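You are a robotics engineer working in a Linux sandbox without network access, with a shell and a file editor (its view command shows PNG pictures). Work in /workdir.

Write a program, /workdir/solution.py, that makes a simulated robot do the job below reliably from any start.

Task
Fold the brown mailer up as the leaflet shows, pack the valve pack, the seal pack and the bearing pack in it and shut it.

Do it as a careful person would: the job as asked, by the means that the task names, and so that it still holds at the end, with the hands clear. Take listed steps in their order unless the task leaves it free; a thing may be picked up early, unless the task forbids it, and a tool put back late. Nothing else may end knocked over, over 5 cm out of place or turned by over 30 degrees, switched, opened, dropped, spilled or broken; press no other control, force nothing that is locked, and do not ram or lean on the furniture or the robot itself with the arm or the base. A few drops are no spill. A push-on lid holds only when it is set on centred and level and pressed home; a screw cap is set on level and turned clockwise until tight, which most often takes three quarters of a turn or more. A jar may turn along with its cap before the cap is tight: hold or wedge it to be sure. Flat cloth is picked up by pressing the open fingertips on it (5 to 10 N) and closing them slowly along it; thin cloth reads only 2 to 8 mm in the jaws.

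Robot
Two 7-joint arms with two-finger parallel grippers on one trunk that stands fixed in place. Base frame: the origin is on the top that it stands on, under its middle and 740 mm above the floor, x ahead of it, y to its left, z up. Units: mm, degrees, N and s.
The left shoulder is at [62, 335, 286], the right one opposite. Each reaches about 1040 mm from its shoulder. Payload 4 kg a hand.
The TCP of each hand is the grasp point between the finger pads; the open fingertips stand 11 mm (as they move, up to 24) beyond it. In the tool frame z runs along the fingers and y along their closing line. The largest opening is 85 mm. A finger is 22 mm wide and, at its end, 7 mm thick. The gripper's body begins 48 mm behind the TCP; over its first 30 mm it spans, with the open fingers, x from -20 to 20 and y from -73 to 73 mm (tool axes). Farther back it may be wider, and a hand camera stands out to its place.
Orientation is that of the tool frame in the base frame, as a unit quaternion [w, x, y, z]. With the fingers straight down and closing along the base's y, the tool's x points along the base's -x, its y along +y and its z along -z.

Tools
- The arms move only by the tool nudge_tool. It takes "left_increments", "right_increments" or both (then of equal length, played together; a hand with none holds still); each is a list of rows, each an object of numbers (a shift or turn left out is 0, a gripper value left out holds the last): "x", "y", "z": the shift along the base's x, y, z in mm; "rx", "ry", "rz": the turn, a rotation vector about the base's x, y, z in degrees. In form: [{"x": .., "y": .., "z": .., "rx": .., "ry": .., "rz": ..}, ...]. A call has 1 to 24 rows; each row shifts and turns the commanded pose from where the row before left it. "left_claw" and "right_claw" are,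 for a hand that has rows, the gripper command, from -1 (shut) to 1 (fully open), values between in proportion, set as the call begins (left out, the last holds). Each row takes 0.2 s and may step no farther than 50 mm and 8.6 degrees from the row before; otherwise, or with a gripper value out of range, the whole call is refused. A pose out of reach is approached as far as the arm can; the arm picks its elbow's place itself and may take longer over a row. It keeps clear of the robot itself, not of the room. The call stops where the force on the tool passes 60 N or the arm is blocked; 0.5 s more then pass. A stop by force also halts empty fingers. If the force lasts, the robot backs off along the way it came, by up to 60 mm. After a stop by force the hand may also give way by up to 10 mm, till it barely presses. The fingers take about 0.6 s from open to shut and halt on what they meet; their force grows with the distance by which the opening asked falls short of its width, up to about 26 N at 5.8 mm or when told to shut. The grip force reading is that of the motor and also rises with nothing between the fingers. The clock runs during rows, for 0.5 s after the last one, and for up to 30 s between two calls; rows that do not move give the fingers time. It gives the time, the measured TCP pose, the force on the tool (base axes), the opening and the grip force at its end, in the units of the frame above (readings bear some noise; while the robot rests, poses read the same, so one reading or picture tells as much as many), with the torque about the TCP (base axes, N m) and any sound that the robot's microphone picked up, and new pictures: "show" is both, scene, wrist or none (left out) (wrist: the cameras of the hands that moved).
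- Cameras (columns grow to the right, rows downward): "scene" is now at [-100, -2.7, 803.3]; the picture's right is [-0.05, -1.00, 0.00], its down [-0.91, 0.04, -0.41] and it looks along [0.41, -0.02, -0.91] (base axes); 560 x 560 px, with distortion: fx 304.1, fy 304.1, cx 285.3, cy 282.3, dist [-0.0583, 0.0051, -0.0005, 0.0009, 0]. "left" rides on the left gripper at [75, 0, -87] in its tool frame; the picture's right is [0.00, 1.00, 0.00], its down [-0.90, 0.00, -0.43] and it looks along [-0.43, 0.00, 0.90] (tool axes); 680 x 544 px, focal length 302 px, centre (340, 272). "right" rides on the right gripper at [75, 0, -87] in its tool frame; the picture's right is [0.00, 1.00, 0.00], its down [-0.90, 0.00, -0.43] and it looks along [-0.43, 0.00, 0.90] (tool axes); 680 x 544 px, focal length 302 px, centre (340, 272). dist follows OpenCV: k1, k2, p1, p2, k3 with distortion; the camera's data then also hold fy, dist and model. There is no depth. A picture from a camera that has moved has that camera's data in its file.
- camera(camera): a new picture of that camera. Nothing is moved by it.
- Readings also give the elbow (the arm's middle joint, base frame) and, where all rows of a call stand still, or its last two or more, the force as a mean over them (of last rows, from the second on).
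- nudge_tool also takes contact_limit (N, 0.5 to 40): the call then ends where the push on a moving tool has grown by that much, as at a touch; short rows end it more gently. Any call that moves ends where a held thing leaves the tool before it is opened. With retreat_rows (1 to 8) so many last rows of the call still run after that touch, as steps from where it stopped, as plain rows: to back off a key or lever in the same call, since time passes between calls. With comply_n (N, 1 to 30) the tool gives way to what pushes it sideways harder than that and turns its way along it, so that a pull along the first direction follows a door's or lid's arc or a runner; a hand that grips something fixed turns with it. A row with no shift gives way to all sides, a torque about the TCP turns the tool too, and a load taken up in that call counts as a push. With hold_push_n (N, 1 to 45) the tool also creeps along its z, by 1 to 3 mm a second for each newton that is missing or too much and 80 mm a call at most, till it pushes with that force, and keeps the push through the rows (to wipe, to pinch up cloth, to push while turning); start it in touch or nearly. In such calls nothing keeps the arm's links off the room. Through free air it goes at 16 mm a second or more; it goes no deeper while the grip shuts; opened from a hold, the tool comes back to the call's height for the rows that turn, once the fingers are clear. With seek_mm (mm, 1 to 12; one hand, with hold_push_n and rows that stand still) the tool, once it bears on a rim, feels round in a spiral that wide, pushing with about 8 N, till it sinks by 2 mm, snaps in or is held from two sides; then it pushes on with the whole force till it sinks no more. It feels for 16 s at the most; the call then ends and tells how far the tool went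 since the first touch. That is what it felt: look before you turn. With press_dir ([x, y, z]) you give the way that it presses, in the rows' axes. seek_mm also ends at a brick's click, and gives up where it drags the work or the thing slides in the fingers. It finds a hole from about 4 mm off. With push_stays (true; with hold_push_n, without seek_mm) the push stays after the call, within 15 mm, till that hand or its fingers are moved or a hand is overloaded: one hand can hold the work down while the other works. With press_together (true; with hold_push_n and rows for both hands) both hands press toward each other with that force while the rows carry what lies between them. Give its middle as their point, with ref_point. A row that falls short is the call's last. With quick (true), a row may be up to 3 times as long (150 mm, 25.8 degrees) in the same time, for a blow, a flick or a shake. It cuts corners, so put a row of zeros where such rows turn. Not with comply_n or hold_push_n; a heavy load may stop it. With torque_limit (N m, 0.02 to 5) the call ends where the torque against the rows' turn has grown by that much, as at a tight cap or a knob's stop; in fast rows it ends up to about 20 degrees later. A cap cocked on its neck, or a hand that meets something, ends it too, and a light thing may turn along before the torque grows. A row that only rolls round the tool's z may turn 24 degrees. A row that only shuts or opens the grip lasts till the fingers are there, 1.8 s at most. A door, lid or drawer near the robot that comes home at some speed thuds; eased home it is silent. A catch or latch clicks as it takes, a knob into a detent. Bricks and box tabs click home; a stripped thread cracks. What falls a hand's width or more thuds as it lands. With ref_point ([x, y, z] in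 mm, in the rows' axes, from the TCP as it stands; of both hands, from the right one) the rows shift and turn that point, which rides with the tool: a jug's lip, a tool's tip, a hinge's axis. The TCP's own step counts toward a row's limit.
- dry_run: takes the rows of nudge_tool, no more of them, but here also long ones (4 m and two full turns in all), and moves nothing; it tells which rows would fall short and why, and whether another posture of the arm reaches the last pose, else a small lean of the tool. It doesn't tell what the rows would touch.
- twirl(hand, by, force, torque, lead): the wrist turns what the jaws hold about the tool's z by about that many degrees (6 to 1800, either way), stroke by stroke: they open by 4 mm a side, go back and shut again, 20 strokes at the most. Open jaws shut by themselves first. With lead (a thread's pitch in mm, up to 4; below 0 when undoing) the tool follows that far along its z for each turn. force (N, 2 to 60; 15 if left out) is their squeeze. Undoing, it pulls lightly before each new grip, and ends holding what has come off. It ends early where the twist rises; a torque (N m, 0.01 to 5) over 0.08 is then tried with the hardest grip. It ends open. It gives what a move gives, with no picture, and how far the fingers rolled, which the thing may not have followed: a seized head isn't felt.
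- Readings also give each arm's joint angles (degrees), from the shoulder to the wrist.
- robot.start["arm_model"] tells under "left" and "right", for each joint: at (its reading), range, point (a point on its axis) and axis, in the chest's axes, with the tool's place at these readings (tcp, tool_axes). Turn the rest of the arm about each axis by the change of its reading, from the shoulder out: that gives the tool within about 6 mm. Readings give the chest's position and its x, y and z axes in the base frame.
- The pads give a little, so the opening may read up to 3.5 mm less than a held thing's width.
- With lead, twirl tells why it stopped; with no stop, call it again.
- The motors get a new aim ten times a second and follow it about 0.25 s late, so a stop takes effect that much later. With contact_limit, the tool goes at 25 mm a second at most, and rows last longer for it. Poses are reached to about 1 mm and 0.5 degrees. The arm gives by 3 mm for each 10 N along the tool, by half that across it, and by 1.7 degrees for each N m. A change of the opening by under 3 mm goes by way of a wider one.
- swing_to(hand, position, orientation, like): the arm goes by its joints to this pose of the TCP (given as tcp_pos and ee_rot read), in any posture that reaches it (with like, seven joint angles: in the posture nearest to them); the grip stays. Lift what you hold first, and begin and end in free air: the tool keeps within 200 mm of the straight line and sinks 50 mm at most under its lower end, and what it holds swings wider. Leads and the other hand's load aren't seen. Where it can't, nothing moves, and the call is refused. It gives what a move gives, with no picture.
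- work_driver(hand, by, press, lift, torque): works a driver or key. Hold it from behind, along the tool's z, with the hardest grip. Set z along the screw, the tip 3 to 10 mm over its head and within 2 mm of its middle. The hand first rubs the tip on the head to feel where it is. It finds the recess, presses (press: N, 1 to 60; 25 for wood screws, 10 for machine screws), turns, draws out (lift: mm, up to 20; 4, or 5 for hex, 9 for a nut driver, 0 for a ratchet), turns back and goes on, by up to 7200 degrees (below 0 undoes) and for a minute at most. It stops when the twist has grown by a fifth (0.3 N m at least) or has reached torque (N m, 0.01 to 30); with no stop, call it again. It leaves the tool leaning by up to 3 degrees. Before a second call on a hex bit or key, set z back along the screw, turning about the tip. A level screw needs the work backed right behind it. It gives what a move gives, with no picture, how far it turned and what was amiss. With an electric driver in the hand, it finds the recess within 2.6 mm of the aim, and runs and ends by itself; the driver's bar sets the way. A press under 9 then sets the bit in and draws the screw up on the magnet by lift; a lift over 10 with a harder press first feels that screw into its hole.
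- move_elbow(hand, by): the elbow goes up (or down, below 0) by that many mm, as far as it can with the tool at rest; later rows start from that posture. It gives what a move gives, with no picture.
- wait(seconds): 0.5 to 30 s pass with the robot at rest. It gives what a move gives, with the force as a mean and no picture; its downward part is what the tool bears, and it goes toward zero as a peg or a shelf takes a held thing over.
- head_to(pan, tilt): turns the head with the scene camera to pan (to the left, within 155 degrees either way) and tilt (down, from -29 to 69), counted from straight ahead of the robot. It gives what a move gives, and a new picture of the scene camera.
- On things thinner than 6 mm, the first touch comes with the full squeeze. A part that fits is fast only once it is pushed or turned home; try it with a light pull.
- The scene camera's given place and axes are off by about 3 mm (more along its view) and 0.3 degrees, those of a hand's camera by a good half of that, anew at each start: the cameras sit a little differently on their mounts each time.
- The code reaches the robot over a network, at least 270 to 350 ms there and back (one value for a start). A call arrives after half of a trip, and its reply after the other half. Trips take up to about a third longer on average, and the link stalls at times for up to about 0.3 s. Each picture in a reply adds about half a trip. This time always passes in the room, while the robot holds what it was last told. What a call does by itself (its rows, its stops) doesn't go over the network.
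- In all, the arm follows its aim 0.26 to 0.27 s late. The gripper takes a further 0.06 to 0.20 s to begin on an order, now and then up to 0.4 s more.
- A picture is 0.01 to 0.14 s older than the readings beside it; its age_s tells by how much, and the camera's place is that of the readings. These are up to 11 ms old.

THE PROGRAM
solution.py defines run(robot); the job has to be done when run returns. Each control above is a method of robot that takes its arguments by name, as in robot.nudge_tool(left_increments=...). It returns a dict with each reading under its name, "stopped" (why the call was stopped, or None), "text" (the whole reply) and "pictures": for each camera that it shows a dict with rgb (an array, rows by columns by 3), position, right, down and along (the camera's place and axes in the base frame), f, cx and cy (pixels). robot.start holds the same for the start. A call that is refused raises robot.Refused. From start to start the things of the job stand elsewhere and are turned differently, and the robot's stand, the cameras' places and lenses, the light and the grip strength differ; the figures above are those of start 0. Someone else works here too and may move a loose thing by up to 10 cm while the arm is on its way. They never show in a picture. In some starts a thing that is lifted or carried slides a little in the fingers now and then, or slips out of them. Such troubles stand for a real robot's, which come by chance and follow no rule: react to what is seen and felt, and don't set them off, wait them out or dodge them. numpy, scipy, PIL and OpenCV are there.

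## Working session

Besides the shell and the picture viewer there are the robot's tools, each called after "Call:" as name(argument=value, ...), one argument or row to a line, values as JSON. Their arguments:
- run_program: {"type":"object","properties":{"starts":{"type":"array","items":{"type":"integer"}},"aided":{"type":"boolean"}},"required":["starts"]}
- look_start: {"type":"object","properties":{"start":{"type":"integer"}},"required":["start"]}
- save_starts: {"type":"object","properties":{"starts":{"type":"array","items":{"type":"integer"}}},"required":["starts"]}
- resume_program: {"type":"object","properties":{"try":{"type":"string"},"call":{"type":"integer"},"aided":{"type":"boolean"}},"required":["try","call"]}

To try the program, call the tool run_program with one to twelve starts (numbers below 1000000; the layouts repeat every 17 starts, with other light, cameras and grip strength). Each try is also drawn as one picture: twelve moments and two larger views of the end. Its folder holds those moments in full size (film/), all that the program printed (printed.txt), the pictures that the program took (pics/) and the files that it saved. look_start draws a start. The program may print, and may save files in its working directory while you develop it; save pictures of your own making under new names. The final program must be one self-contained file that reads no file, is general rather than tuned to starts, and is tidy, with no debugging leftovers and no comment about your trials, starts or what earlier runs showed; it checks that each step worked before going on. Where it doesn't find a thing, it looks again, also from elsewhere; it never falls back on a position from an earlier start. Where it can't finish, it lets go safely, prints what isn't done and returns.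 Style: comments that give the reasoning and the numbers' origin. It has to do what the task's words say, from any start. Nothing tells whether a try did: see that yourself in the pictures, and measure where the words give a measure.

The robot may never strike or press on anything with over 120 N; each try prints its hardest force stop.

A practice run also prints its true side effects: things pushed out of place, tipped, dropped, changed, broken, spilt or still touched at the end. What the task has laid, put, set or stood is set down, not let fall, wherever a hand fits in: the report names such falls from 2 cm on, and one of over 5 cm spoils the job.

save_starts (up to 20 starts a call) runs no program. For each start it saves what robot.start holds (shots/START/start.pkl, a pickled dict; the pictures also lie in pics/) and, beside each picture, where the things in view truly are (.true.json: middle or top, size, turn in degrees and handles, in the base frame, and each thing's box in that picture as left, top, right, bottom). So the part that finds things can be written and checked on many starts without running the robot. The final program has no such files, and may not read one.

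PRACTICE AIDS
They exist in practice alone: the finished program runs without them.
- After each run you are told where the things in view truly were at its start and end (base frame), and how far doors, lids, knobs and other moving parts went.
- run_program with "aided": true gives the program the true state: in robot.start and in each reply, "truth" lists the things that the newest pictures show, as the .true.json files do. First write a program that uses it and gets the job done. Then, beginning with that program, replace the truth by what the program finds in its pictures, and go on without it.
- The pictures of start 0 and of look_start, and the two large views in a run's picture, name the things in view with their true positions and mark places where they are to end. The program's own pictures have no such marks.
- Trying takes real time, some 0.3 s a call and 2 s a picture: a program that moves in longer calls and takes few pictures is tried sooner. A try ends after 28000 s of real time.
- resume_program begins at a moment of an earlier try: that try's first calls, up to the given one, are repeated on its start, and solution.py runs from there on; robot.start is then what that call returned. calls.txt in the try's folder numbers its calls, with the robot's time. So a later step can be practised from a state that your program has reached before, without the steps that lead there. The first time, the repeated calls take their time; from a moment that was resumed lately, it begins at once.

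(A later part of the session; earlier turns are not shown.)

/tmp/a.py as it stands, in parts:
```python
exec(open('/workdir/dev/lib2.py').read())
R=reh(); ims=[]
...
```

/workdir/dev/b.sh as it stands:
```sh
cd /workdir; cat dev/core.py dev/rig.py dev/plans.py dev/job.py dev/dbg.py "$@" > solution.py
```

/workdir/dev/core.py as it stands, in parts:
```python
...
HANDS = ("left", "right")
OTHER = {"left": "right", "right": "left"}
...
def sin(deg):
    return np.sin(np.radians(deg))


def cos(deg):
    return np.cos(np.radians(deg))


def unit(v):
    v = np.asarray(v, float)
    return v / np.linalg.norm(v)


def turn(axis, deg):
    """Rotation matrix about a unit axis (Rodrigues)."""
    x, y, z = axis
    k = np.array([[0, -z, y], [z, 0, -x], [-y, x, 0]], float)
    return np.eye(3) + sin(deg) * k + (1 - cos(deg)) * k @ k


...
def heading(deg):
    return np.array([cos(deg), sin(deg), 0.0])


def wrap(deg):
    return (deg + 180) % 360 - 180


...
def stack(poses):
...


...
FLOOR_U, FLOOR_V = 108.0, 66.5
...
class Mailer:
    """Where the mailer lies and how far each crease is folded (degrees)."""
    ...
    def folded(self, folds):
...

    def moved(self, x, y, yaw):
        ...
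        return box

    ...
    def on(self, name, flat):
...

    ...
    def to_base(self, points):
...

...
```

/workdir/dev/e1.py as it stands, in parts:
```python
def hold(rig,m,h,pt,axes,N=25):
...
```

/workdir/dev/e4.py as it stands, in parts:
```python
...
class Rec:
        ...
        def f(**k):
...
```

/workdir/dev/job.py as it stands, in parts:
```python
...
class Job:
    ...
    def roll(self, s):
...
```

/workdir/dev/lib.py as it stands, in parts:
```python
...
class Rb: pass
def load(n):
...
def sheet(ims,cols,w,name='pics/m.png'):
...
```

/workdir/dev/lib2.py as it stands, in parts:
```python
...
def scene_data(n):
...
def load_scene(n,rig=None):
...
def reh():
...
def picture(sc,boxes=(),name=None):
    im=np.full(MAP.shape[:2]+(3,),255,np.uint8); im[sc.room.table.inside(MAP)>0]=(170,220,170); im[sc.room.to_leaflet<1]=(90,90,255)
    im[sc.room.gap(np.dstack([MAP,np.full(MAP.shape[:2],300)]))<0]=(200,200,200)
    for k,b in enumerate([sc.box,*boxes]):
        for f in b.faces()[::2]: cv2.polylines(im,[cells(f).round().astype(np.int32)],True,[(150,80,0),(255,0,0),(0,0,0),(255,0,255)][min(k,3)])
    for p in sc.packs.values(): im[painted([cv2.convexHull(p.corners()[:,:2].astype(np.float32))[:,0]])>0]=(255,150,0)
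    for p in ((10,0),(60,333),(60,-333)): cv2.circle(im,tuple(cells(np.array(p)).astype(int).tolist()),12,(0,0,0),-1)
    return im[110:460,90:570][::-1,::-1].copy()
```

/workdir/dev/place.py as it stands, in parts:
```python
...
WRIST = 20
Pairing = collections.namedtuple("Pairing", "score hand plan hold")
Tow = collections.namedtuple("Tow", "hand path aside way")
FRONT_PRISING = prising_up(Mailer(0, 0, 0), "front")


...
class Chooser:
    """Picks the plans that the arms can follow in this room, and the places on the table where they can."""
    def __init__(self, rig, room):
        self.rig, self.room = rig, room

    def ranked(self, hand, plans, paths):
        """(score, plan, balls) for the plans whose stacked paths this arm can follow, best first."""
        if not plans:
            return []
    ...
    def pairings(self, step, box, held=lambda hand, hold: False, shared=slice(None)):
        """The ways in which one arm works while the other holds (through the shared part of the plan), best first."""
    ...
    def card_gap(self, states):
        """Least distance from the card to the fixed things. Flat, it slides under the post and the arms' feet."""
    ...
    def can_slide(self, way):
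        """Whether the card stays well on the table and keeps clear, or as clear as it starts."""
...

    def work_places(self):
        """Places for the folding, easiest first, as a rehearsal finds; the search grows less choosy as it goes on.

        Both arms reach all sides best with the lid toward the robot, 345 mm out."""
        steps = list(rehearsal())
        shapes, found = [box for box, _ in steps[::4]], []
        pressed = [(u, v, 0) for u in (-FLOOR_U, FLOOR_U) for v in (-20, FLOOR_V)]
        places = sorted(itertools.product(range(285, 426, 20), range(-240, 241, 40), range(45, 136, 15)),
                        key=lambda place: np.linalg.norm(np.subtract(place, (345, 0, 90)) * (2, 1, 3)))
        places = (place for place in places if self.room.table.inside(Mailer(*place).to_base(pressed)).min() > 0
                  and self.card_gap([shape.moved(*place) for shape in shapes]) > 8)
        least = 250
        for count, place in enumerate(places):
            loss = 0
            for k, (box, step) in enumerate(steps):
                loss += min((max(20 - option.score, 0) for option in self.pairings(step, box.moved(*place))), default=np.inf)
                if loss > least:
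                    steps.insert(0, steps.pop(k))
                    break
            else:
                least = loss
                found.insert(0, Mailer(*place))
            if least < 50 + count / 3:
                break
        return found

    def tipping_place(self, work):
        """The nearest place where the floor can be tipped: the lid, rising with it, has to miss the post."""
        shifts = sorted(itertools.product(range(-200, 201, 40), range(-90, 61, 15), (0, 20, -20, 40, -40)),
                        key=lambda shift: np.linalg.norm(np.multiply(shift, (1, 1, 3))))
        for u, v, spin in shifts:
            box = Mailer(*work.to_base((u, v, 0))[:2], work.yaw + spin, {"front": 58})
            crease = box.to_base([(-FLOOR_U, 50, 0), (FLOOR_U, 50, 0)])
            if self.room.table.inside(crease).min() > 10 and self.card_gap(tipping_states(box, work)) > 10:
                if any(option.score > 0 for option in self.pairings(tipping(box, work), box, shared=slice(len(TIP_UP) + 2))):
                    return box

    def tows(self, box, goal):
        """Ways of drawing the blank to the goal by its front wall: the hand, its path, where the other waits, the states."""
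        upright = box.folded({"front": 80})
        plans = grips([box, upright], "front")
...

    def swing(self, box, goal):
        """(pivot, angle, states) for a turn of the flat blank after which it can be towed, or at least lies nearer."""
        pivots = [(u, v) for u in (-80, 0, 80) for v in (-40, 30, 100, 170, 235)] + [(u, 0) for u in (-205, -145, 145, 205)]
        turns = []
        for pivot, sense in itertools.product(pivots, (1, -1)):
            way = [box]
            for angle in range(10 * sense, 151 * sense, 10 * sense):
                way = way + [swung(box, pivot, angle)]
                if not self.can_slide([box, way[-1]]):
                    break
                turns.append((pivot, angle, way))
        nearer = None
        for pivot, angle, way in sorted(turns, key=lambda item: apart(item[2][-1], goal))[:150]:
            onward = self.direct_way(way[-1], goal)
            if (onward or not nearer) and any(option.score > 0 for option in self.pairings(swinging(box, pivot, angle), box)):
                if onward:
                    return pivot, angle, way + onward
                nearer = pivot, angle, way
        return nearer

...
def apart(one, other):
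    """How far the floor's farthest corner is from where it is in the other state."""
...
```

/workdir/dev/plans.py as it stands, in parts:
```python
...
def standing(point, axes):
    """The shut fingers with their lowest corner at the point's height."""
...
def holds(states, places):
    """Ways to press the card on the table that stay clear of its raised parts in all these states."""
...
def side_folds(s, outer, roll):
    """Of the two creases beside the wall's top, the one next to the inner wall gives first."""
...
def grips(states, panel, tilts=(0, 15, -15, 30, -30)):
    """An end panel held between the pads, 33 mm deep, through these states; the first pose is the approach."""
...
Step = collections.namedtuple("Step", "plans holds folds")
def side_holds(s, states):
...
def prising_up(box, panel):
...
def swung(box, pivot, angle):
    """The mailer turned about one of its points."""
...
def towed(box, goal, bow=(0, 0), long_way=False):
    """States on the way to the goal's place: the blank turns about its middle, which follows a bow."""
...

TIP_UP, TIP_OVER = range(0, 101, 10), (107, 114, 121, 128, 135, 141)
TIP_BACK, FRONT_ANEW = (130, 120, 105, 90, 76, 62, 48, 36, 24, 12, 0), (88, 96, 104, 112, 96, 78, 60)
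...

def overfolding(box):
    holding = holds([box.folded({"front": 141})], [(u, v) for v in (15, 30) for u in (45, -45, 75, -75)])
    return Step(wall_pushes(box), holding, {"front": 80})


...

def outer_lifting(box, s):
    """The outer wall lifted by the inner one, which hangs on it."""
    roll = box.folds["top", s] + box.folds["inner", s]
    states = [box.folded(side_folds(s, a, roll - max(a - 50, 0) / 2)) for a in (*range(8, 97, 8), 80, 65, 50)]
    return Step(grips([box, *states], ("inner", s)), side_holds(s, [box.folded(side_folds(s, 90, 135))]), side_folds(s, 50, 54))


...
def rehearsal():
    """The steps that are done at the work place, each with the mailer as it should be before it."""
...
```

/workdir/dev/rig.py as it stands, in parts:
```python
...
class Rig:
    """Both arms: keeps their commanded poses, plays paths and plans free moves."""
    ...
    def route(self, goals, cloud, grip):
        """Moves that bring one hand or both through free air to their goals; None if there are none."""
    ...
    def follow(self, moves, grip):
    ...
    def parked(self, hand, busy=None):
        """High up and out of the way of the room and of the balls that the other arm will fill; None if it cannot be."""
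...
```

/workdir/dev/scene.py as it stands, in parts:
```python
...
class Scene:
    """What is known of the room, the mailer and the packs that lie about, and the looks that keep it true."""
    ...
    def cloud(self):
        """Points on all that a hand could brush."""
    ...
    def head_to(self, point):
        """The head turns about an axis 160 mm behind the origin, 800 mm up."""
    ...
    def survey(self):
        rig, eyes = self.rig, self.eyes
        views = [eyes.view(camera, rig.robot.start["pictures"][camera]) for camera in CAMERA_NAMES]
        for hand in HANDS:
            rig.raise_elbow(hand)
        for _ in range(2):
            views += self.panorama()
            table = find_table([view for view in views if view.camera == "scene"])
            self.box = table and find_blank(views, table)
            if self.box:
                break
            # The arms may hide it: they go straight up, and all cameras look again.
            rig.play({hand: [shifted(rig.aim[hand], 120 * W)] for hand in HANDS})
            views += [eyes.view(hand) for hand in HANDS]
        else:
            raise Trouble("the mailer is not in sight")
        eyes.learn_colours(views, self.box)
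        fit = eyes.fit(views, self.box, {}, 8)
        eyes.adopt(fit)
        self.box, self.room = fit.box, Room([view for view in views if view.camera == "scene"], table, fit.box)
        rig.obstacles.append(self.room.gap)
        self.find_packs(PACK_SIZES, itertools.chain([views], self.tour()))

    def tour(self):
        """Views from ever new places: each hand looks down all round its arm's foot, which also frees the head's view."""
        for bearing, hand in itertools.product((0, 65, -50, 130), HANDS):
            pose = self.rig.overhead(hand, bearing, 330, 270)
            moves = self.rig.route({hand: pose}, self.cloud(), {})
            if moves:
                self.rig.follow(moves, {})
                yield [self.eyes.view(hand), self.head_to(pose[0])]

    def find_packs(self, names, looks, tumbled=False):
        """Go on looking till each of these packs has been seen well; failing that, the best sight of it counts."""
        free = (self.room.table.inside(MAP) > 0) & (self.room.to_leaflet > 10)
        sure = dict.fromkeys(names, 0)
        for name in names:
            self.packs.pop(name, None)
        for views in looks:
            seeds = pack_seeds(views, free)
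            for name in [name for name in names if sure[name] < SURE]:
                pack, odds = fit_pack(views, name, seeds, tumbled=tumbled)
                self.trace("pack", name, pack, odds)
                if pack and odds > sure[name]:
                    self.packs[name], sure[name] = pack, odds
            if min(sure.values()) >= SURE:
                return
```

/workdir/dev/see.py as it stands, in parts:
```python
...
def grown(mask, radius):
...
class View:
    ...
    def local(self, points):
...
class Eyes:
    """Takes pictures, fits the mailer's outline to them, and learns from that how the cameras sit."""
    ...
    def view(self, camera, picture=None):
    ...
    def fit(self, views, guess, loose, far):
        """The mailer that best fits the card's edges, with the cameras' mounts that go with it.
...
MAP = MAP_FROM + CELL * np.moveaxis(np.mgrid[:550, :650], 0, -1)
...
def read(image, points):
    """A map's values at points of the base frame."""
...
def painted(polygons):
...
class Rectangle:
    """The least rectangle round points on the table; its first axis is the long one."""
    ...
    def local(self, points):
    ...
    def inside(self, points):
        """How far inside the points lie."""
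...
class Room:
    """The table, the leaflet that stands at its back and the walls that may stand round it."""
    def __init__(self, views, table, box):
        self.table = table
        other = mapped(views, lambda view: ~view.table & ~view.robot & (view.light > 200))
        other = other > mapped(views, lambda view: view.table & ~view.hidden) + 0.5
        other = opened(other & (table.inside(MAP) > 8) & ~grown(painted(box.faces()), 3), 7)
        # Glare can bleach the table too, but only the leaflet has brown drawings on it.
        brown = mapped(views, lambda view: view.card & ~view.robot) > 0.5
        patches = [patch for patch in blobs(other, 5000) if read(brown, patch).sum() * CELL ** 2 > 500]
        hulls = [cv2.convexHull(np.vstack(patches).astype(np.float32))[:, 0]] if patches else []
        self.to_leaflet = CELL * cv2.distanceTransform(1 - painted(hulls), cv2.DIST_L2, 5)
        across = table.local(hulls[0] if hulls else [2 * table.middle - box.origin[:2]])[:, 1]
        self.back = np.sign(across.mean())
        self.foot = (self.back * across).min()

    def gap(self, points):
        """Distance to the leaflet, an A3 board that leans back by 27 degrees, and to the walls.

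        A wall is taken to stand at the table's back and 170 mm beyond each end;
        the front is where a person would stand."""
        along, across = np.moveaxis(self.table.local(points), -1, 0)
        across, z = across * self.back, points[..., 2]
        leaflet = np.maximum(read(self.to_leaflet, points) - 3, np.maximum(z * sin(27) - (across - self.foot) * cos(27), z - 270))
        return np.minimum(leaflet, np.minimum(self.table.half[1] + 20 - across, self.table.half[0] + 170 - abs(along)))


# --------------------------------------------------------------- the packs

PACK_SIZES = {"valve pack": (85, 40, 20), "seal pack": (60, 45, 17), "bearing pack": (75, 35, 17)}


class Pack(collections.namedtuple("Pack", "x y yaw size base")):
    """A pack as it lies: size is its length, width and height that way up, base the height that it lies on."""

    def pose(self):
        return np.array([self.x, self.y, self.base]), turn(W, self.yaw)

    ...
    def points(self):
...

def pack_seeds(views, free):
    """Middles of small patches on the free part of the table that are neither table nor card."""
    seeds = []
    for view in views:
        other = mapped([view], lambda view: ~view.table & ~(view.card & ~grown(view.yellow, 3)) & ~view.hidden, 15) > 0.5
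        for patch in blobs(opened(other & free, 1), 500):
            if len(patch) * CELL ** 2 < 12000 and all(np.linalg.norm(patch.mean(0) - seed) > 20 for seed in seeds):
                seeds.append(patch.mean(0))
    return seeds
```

```bash
cd /workdir; python3 - <<'E'
s=open('dev/see.py').read()
a=s.index("        hulls = [cv2.convexHull(np.vstack(patches)"); b=s.index("# --------------------------------------------------------------- the packs")
s=s[:a]+'''        hulls = [cv2.convexHull(np.vstack(patches).astype(np.float32))[:, 0]] if patches else []
        self.open = (table.inside(MAP) > 0) & ~grown(painted(hulls), 3)
        self.back = table.axes[:, 1] * np.sign(table.local(hulls[0].mean(0) if hulls else 2 * table.middle - box.origin[:2])[1])
        self.leaflets = []
        for hull in hulls:
            # It stands on the long side of its patch that faces the table's front. It is 420 mm wide, hidden or not.
            corners = cv2.approxPolyDP(hull, 9, True)[:, 0]
            sides = [(a, b) for a, b in zip(corners, np.roll(corners, -1, 0)) if ((a + b) / 2 - hull.mean(0)) @ self.back < 0]
            a, b = max(sides, key=lambda side: abs(np.subtract(*side) @ table.axes[:, 0]) - abs(np.subtract(*side) @ self.back))
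            rear = unit((b - a) @ [[0, 1], [-1, 0]])
            self.leaflets.append(((a + b) / 2, rear * np.sign(rear @ self.back), 210 + abs(420 - np.linalg.norm(b - a)) / 2))

    def gap(self, points):
        """Distance to the walls and to the leaflet, an A3 board that leans back by 27 degrees.

        A wall is taken to stand at the table's back and 170 mm beyond each end;
        the front is where a person would stand."""
        places, z = points[..., :2] - self.table.middle, points[..., 2]
        gap = np.minimum(self.table.half[1] + 20 - places @ self.back, self.table.half[0] + 170 - abs(places @ self.table.axes[:, 0]))
        for foot, rear, half in self.leaflets:
            places = points[..., :2] - foot
            beyond = np.stack([abs(places @ (rear[1], -rear[0])) - half, z * sin(27) - places @ rear * cos(27), z - 270])
            gap = np.minimum(gap, np.linalg.norm(np.maximum(beyond, 0), axis=0) + np.minimum(beyond.max(0), 0))
        return gap


'''+s[b:]
open('dev/see.py','w').write(s)
s=open('dev/scene.py').read()
s=s.replace("        free = (self.room.table.inside(MAP) > 0) & (self.room.to_leaflet > 10)\n","").replace("pack_seeds(views, free)","pack_seeds(views, self.room.open)")
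s=s.replace('''        self.box, self.room = fit.box, Room([view for view in views if view.camera == "scene"], table, fit.box)
        rig.obstacles.append(self.room.gap)
        self.find_packs(PACK_SIZES, itertools.chain([views], self.tour()))
''','''        self.box, self.room = fit.box, Room([view for view in views if view.camera == "scene"], table, fit.box)
        rig.obstacles.append(lambda points: self.room.gap(points))
        # From where they wait, the arms hide other parts of the table.
        self.park()
        views += [self.head_to(foot) for foot, *_ in self.room.leaflets if foot[0] > 0] + [eyes.view(hand) for hand in HANDS]
        self.room = Room([view for view in views if view.camera == "scene"], table, self.box)
        self.find_packs(PACK_SIZES, itertools.chain([views], self.tour()))

    def park(self, hands=HANDS):
        goals = {hand: pose for hand in hands if (pose := self.rig.parked(hand))}
        self.rig.follow(self.rig.route(goals, self.cloud(), {}) or [], {})
''')
open('dev/scene.py','w').write(s)

s=open('dev/plans.py').read()
s=s.replace('''    states = [box.folded(side_folds(s, a, roll - max(a - 50, 0) / 2)) for a in (*range(8, 97, 8), 80, 65, 50)]
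    return Step(grips([box, *states], ("inner", s)), side_holds(s, [box.folded(side_folds(s, 90, 135))]), side_folds(s, 50, 54))''',
'''    states = [box.folded(side_folds(s, a, np.interp(a, (45, 96), (roll, ROLL_LEFT)))) for a in (*range(8, 97, 8), 80, 65, 50)]
    return Step(grips([box, *states], ("inner", s)), side_holds(s, [box.folded(side_folds(s, 90, 135))]), side_folds(s, 50, 48))''')
s=s.replace('def outer_lifting(box, s):','ROLL_LEFT = 18\n\n\ndef outer_lifting(box, s):')
open('dev/plans.py','w').write(s)
s=open('dev/lib2.py').read()
s=s.replace("im[sc.room.to_leaflet<1]=(90,90,255)","im[sc.room.gap(np.dstack([MAP,np.full(MAP.shape[:2],0)]))<0]=(90,90,255)")
open('dev/lib2.py','w').write(s)
E
cat > /tmp/b.py <<'E'
exec(open('/workdir/dev/lib2.py').read())
Scene.trace=lambda *a:None
for n in range(17):
    d=scene_data(n); L=load(n)[1].get('leaflet'); M=Mailer(*d['box'])
    if n<9: rs=[x[2] for x in pickle.load(open(f'runs/047_start{n+17}/log.pkl','rb')) if x[0] in('start','head_to')][:6]
    elif n in(10,11,13): rs=pickle.load(open(f'runs/046_start{n}/views.pkl','rb'))
    else: rs=None
    T=Rectangle.__new__(Rectangle); vars(T).update(d['table'])
    if rs:
        r=Rb(); r.start=rs[0]; rig=Rig(r); e=Eyes(rig); vs=[]
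        for x in rs: rig.reply=x; vs.append(e.view('scene',x['pictures']['scene']))
        room=Room(vs,T,M); print(n,[(f.round(),round(np.degrees(np.arctan2(r[1],r[0]))),round(h)) for f,r,h in room.leaflets],end=' ')
        d['room']={k:v for k,v in vars(room).items() if k!='table'}
    else: d['room']=dict(open=T.inside(MAP)>0,back=np.array([-1.,0]),leaflets=[(T.middle-(120,0),np.array([-1.,0]),210)])
    if L:
        rear=heading(L['yaw']+90)[:2]; f=np.array(L['centre'][:2])-96*rear; print('true',f.round(),L['yaw']+90,end=''); d['room']['leaflets']=[(f,rear,220)]
    print(); pickle.dump(d,open(f'data/scene{n}.pkl','wb'))
R=list(rehearsal()); pickle.dump([(b.folds,tuple([tuple(p) for p in x] for x in s[:2]),s.folds) for b,s in R],open('data/reh.pkl','wb'))
sc=load_scene(1); ch=Chooser(sc.rig,sc.room); print([round(ch.pairings(s,b.moved(345,0,90))[0].score) for b,s in R])
E
python3 /tmp/b.py; sed -i '/L=load(n)/,/to_leaflet/d' /tmp/a.py; export OMP_NUM_THREADS=1; python3 /tmp/a.py 5, > /tmp/o1 & python3 /tmp/a.py 13, >/tmp/o2; wait; cat /tmp/o1 /tmp/o2
```

```text
0 [(array([-120., -112.], dtype=float32), 176, 224)] 
1 [(array([-92.,  26.], dtype=float32), -178, 222)] 
2 [(array([-122., -206.], dtype=float32), -172, 228)] 
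3 [(array([-100.,  244.], dtype=float32), -174, 243)] 
4 [(array([-152.,  -48.], dtype=float32), 180, 224)] 
5 [(array([478.,  92.], dtype=float32), -42, 232)] true [451.  75.] -39.0
6 [(array([488., -80.], dtype=float32), 1, 224)] true [476. -74.] 0.0
7 [(array([-126.,  102.], dtype=float32), 176, 274)] 
8 [(array([-120.,   52.], dtype=float32), -179, 224)] 

10 [(array([ 512., -152.], dtype=float32), -2, 312)] true [ 506. -226.] -3.0
11 [(array([-146., -214.], dtype=float32), 176, 225)] 

13 [(array([522., 170.], dtype=float32), -34, 230)] true [510. 164.] -33.0



[25, 24, 27, 21, 25, 24, 20, 24, 15, 26, 24, 23, 23, 15, 15]
5 208 34 [10, 8, 9, 3, 0, 1, 2, 4, 5, 6, 7, 11, 12, 13, 14]
   (52, (346, 311, 57), [22, 24, 27, 22, 25, 25, 18, 23, -15, 19, 20, 18, 20, 11, 17])
   (57, (320, 288, 57), [22, 24, 27, 22, 25, 25, 16, 23, 14, 21, -9, 14, 20, 12, 17])
   (61, (294, 264, 72), [22, 24, 27, 22, 25, 26, 17, 23, 9, 21, 20, 17, 22, 9, -13])
   (61, (352, 247, 65), [22, 25, 28, 22, 25, 26, 17, 23, 4, 21, 2, 21, 24, 4, 11])
   (77, (294, 264, 87), [22, 24, 27, 22, 24, 24, 15, 22, -29, 22, 9, 20, 25, 16, 12])
   (77, (324, 227, 65), [22, 25, 27, 18, 25, 26, 17, 23, -2, 21, 5, 21, 24, -6, 11])
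   (77, (381, 267, 50), [19, 24, 27, 22, 25, 25, 18, 25, 12, 5, -6, 20, 21, -2, 18])
13 210 49 [10, 8, 6, 14, 13, 11, 3, 1, 9, 0, 2, 4, 5, 7, 12]
   (30, (295, 206, 80), [22, 24, 28, 23, 25, 24, 17, 23, 7, 22, 19, 22, 24, 11, 16])
   (45, (324, 227, 80), [22, 25, 28, 23, 25, 26, 15, 23, 1, 22, 14, 23, 25, 8, 16])
   (46, (352, 247, 65), [20, 25, 28, 22, 26, 26, 18, 23, 5, 22, 16, 21, 24, 4, 12])
   (49, (346, 311, 57), [22, 25, 27, 22, 26, 25, 19, 23, -15, 19, 21, 19, 20, 12, 17])
   (54, (320, 288, 57), [22, 24, 27, 22, 25, 25, 16, 23, 15, 21, -8, 14, 20, 12, 17])
   (61, (266, 186, 80), [20, 23, 26, 13, 21, 24, 17, 20, -15, 22, 21, 17, 24, 11, 15])
   (62, (287, 153, 73), [19, 24, 27, 9, 21, 24, 18, 21, 10, 22, 8, 23, 24, 1, 14])
```

```bash
cd /workdir; python3 - <<'E'
s=open('dev/see.py').read()
s=s.replace('''            self.leaflets.append(((a + b) / 2, rear * np.sign(rear @ self.back), 210 + abs(420 - np.linalg.norm(b - a)) / 2))''',
'''            rear *= np.sign(rear @ self.back)
            self.leaflets.append(((a + b) / 2 - 10 * rear, rear, 210 + abs(420 - np.linalg.norm(b - a)) / 2))''')
s=s.replace("It is 420 mm wide, hidden or not.","It is 420 mm wide, hidden or not,\n            # and the shadow under it takes some 10 mm off the patch.")
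open('dev/see.py','w').write(s)

s=open('dev/plans.py').read()
a=s.index('TIP_UP, TIP_OVER ='); b=s.index('def overfolding(box):')
s=s[:a]+'''# The front wall in hand is carried at 80 degrees. Before it is let go it is bent
# to 112 anew, so that it rests at about 58 for the next finger to get behind it.
CARRIED, LEFT_OFF, CARRY_JAWS = 80, (88, 96, 104, 112, 96, 80, 68), 60.0
TIP_UP, TIP_OVER = range(10, 101, 10), (107, 114, 121, 128, 135, 141)
TIP_BACK = (130, 120, 105, 90, 76, 62, 48, 36, 24, 12, 0)


def front_grips(box, states=()):
    """Grips on the front wall: the approach, the carrying pose, the poses of letting go, then those for these states."""
    carried = [box.folded({"front": a}) for a in (CARRIED, *LEFT_OFF)]
    return [plan._replace(opening=CARRY_JAWS) for plan in grips([*carried, *states], "front")]


def tipping_states(box):
    """The floor tipped over the lid and laid back with the back wall standing.

    The front wall is opened out meanwhile, so that the hand that holds it need hardly turn."""
    angles = [(a, a) for a in (*TIP_UP, *TIP_OVER)] + [(a, max(a, 76)) for a in TIP_BACK]
    return [box.folded({"floor": a, "back": back, "lid": 0, "front": CARRIED - 0.84 * a}) for a, back in angles]


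def tipping(box):
    """The back wall carries too much card to be prised up, so the floor is bent up from it instead."""
    states = tipping_states(box)
    holding = holds(states[len(TIP_UP) - 3:len(TIP_UP)], [(u, v) for v in (115, 150) for u in (45, -45, 80, -80)])
    return Step(front_grips(box, states), [hold._replace(newtons=20) for hold in holding], {"back": 72, "lid": -5})


'''+s[b:]
open('dev/plans.py','w').write(s)

s=open('dev/place.py').read()
s=s.replace('''Tow = collections.namedtuple("Tow", "hand path aside way")
FRONT_PRISING = prising_up(Mailer(0, 0, 0), "front")
''','''Tow = collections.namedtuple("Tow", "grip way aside")
''')
s=s.replace('''Pairing = collections.namedtuple("Pairing", "score hand plan hold")''','''Pairing = collections.namedtuple("Pairing", "score hand plan hold", defaults=[None])''')
s=s.replace('''        self.rig, self.room = rig, room
''','''        self.rig, self.room = rig, room
        flat = Mailer(0, 0, 0)
        self.prising, self.tipping = prising_up(flat, "front"), tipping(flat)
        self.grips = [Pairing(0, hand, plan) for plan in front_grips(flat.folded({"back": 76})) for hand in HANDS]
''')
a=s.index('    def work_places(self):'); b=s.index('    def swing(self, box, goal):')
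s=s[:a]+'''    def work_places(self):
        """Places for the folding, easiest first, as a rehearsal finds; the search grows less choosy as it goes on.

        Both arms reach all sides best with the lid toward the robot, 345 mm out."""
        steps = list(rehearsal())
        shapes, found = [box for box, _ in steps[::4]], []
        pressed = [(u, v, 0) for u in (-FLOOR_U, FLOOR_U) for v in (-20, FLOOR_V)]
        places = sorted(itertools.product(range(285, 426, 20), range(-320, 321, 40), range(42, 139, 12)),
                        key=lambda place: np.linalg.norm(np.subtract(place, (345, 0, 90)) * (2, 1, 3)))
        places = (place for place in places if self.room.table.inside(Mailer(*place).to_base(pressed)).min() > 0
                  and self.card_gap([shape.moved(*place) for shape in shapes]) > 8)
        least = 250
        for count, place in enumerate(places):
            loss = 0
            for k, (box, step) in enumerate(steps):
                loss += min((max(20 - way.score, 0) ** 2 / 20 for way in self.pairings(step, box.moved(*place))), default=np.inf)
                if loss > least:
                    steps.insert(0, steps.pop(k))
                    break
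            else:
                least = loss
                found.insert(0, Mailer(*place))
            if least < 12 + count / 5:
                break
        return found

    def tips(self, box):
        """Pairings for tipping the floor here; the holding hand leaves when the floor stands upright."""
        held = slice(2 + len(LEFT_OFF), 2 + len(LEFT_OFF) + len(TIP_UP))
        return [way for way in self.pairings(self.tipping, box, shared=held) if way.score > 0]

    def tipping_places(self, work):
        """Places for tipping the floor, nearest first: the lid, rising with it, has to miss the post."""
        states = tipping_states(work)[-7:]
        places = [Mailer(*work.to_base((u, v, 0))[:2], work.yaw + spin)
                  for u in range(-280, 281, 35) for v in range(-90, 121, 15) for spin in range(-75, 76, 15)]
        for box in sorted(places, key=lambda box: apart(box, work)):
            way = [state.moved(box.x, box.y, box.yaw) for state in states]
            if (self.room.table.inside(box.to_base([(-FLOOR_U, 50, 0), (FLOOR_U, 50, 0)])).min() > 10
                    and self.card_gap(way[1:3]) > 10 and self.card_gap(way) > 10
                    and self.tips(box) and self.tow(way[-1], work, self.grips)):
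                yield box

    def tow(self, box, goal, grips):
        """The first way found of drawing the blank to the goal by its front wall with one of these grips."""
        bows = [(0, 0)] + [far * heading(deg)[:2] for far in (50, 110) for deg in range(0, 360, 45)]
        for bow, long_way in itertools.product(bows, (False, True)[:1 + (abs(wrap(goal.yaw - box.yaw)) > 140)]):
            way, options = towed(box.folded({"front": CARRIED}), goal, bow, long_way), []
            for grip in grips if self.can_slide(way) else []:
                approach, carrying, *leaving = grip.plan.poses[:2 + len(LEFT_OFF)]
                path = [box.place(approach), *(state.place(carrying) for state in way), *map(goal.place, leaving)]
                for score, _, balls in self.ranked(grip.hand, [grip.plan], tuple(part[None] for part in stack(path))):
                    options.append((score + grip.score, score, grip, balls))
            for _, score, grip, balls in sorted(options, key=lambda option: -option[0]):
                aside = self.rig.parked(OTHER[grip.hand], balls)
                if aside and score > 0:
                    return Tow(grip, way, aside)

    def direct_way(self, box, goal):
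        """The states of a tow to the goal, if the front wall is up or can be prised up here."""
        if box.folds["front"] < 40:
            lifted = [box.folded({"front": a}) for a in (40, 80, 115)]
            if self.card_gap(lifted) < min(self.card_gap([box]) - 1, 4) or not self.pairings(self.prising, box):
                return None
        tow = self.tow(box, goal, self.grips)
        return tow and tow.way

'''+s[b:]
open('dev/place.py','w').write(s)
E
cat > /tmp/a.py <<'E'
exec(open('/workdir/dev/lib2.py').read())
R=reh(); rehearsal=lambda:R; ims=[]
for n in eval(sys.argv[1]):
    sc=load_scene(n); ch=Chooser(sc.rig,sc.room); t=time.time(); P=lambda m:m and np.round([m.x,m.y,m.yaw]).astype(int).tolist()
    W_=ch.work_places(); t1=time.time(); r=w=None
    for w in W_:
        r=next(ch.tipping_places(w),None)
        if r: break
    t2=time.time(); d=r and ch.direct_way(sc.box,r); sw=None
    if r and not d: sw=ch.swing(sc.box,r)
    print(n,'work',P(w),len(W_),'tip',P(r),r and round(ch.tips(r)[0].score),'direct',d and len(d),'one grip',d and bool(ch.tow(sc.box,r,ch.tips(r))),'swing',sw and (sw[:2],len(sw[2]),P(swung(sc.box,*sw[:2]))),np.round([t1-t,t2-t1,time.time()-t2]),flush=True)
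    if r and n in (5,6,10,13): Image.fromarray(picture(sc,[w.folded(R[4][0].folds),r]+([swung(sc.box,*sw[:2])] if sw else []))).save(f'pics/m{n}.png')
E
export OMP_NUM_THREADS=1; timeout 550 python3 /tmp/a.py 5,13,0,3,4,9,15,7 > /tmp/o1 2>&1 & timeout 550 python3 /tmp/a.py 6,10,11,16,2,14 >/tmp/o2 2>&1; wait; cat /tmp/o1 /tmp/o2; python3 -c "
exec(open('/workdir/dev/lib.py').read())
sheet([np.array(Image.open(f'pics/m{n}.png'))[:350,:480] for n in (5,13,6,10)],2,480)"
```

```text
5 work [285, 240, 78] 8 tip [329, 374, 153] 16 direct 11 one grip True swing None [30. 10.  1.]
13 work [285, 160, 78] 3 tip [402, 278, 48] 1 direct 34 one grip False swing None [12.  3.  2.]
0 work [345, 0, 90] 1 tip [390, 0, 90] 19 direct 7 one grip True swing None [4. 1. 2.]
3 work [345, 0, 90] 1 tip [390, 0, 90] 20 direct 15 one grip True swing None [2. 1. 1.]
4 work [345, -40, 90] 2 tip [390, -40, 90] 20 direct 11 one grip True swing None [9. 1. 1.]
9 work [345, 0, 90] 1 tip [390, 0, 90] 16 direct 11 one grip True swing None [3. 1. 1.]
15 work [345, 0, 90] 1 tip [390, 0, 90] 18 direct 9 one grip True swing None [3. 1. 2.]
7 work [345, 0, 90] 1 tip [390, 0, 90] 17 direct 10 one grip True swing None [3. 1. 1.]
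6 work [305, -80, 90] 5 tip [365, 200, 30] 2 direct None one grip None swing (((-80, 100), -100), 40, [173, 53, 168]) [41. 10. 21.]
10 work [345, 0, 90] 1 tip [390, 0, 90] 9 direct None one grip None swing (((-80, 100), -130), 27, [270, 63, 145]) [3. 1. 5.]
11 work [345, 0, 90] 1 tip [390, 0, 90] 16 direct 13 one grip True swing None [3. 1. 1.]
16 work [345, 0, 90] 1 tip [390, 0, 90] 17 direct 15 one grip True swing None [3. 1. 1.]
2 work [345, 0, 90] 1 tip [390, 0, 90] 16 direct 8 one grip True swing None [3. 1. 2.]
14 work [345, 0, 90] 1 tip [390, 0, 90] 17 direct 8 one grip True swing None [3. 1. 2.]
```

View /workdir/pics/m.png

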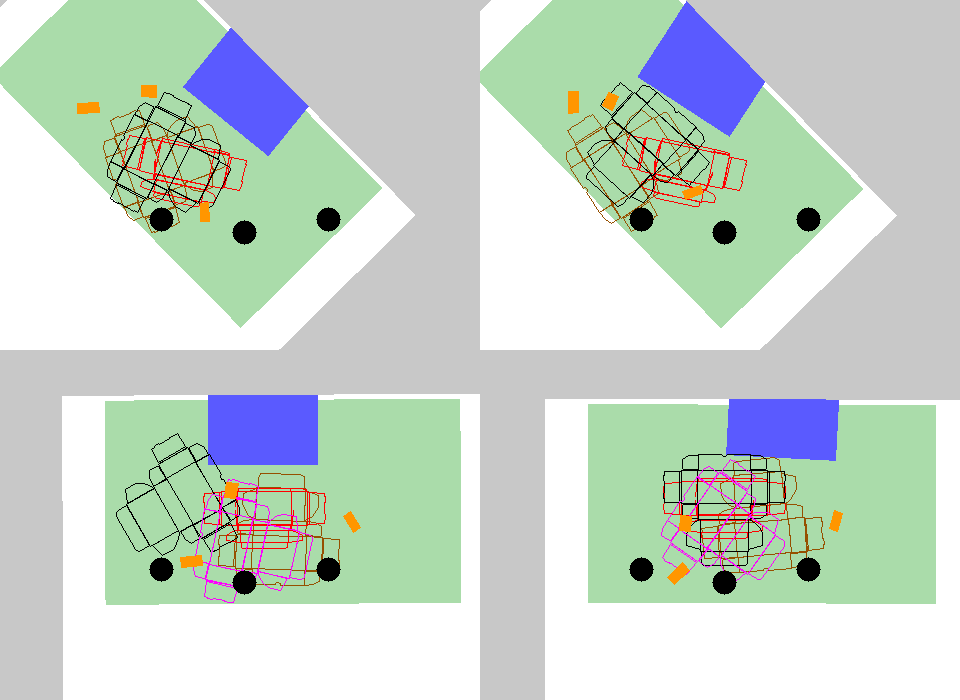

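```bash
cd /workdir/dev; wc -l *.py; cat b.sh
```

```text
    37 base0.py
    65 base1.py
   377 core.py
    58 dbg.py
    33 e1.py
    23 e2.py
    10 e3.py
    20 e4.py
    19 grip.py
   305 job.py
   305 job_old.py
    42 kin.py
    25 lay.py
    15 lib.py
    20 lib2.py
    61 mock.py
   197 place.py
   460 plans.py
    21 rect.py
   290 rig.py
    83 scene.py
   435 see.py
    19 t1.py
     9 t2.py
    16 t3.py
    14 t4.py
    12 t5.py
    12 t6.py
    10 t7.py
    20 top.py
    19 v1.py
    13 v2.py
    13 v3.py
    14 v4.py
  3072 total
cd /workdir; cat dev/core.py dev/rig.py dev/plans.py dev/job.py dev/dbg.py "$@" > solution.py
```

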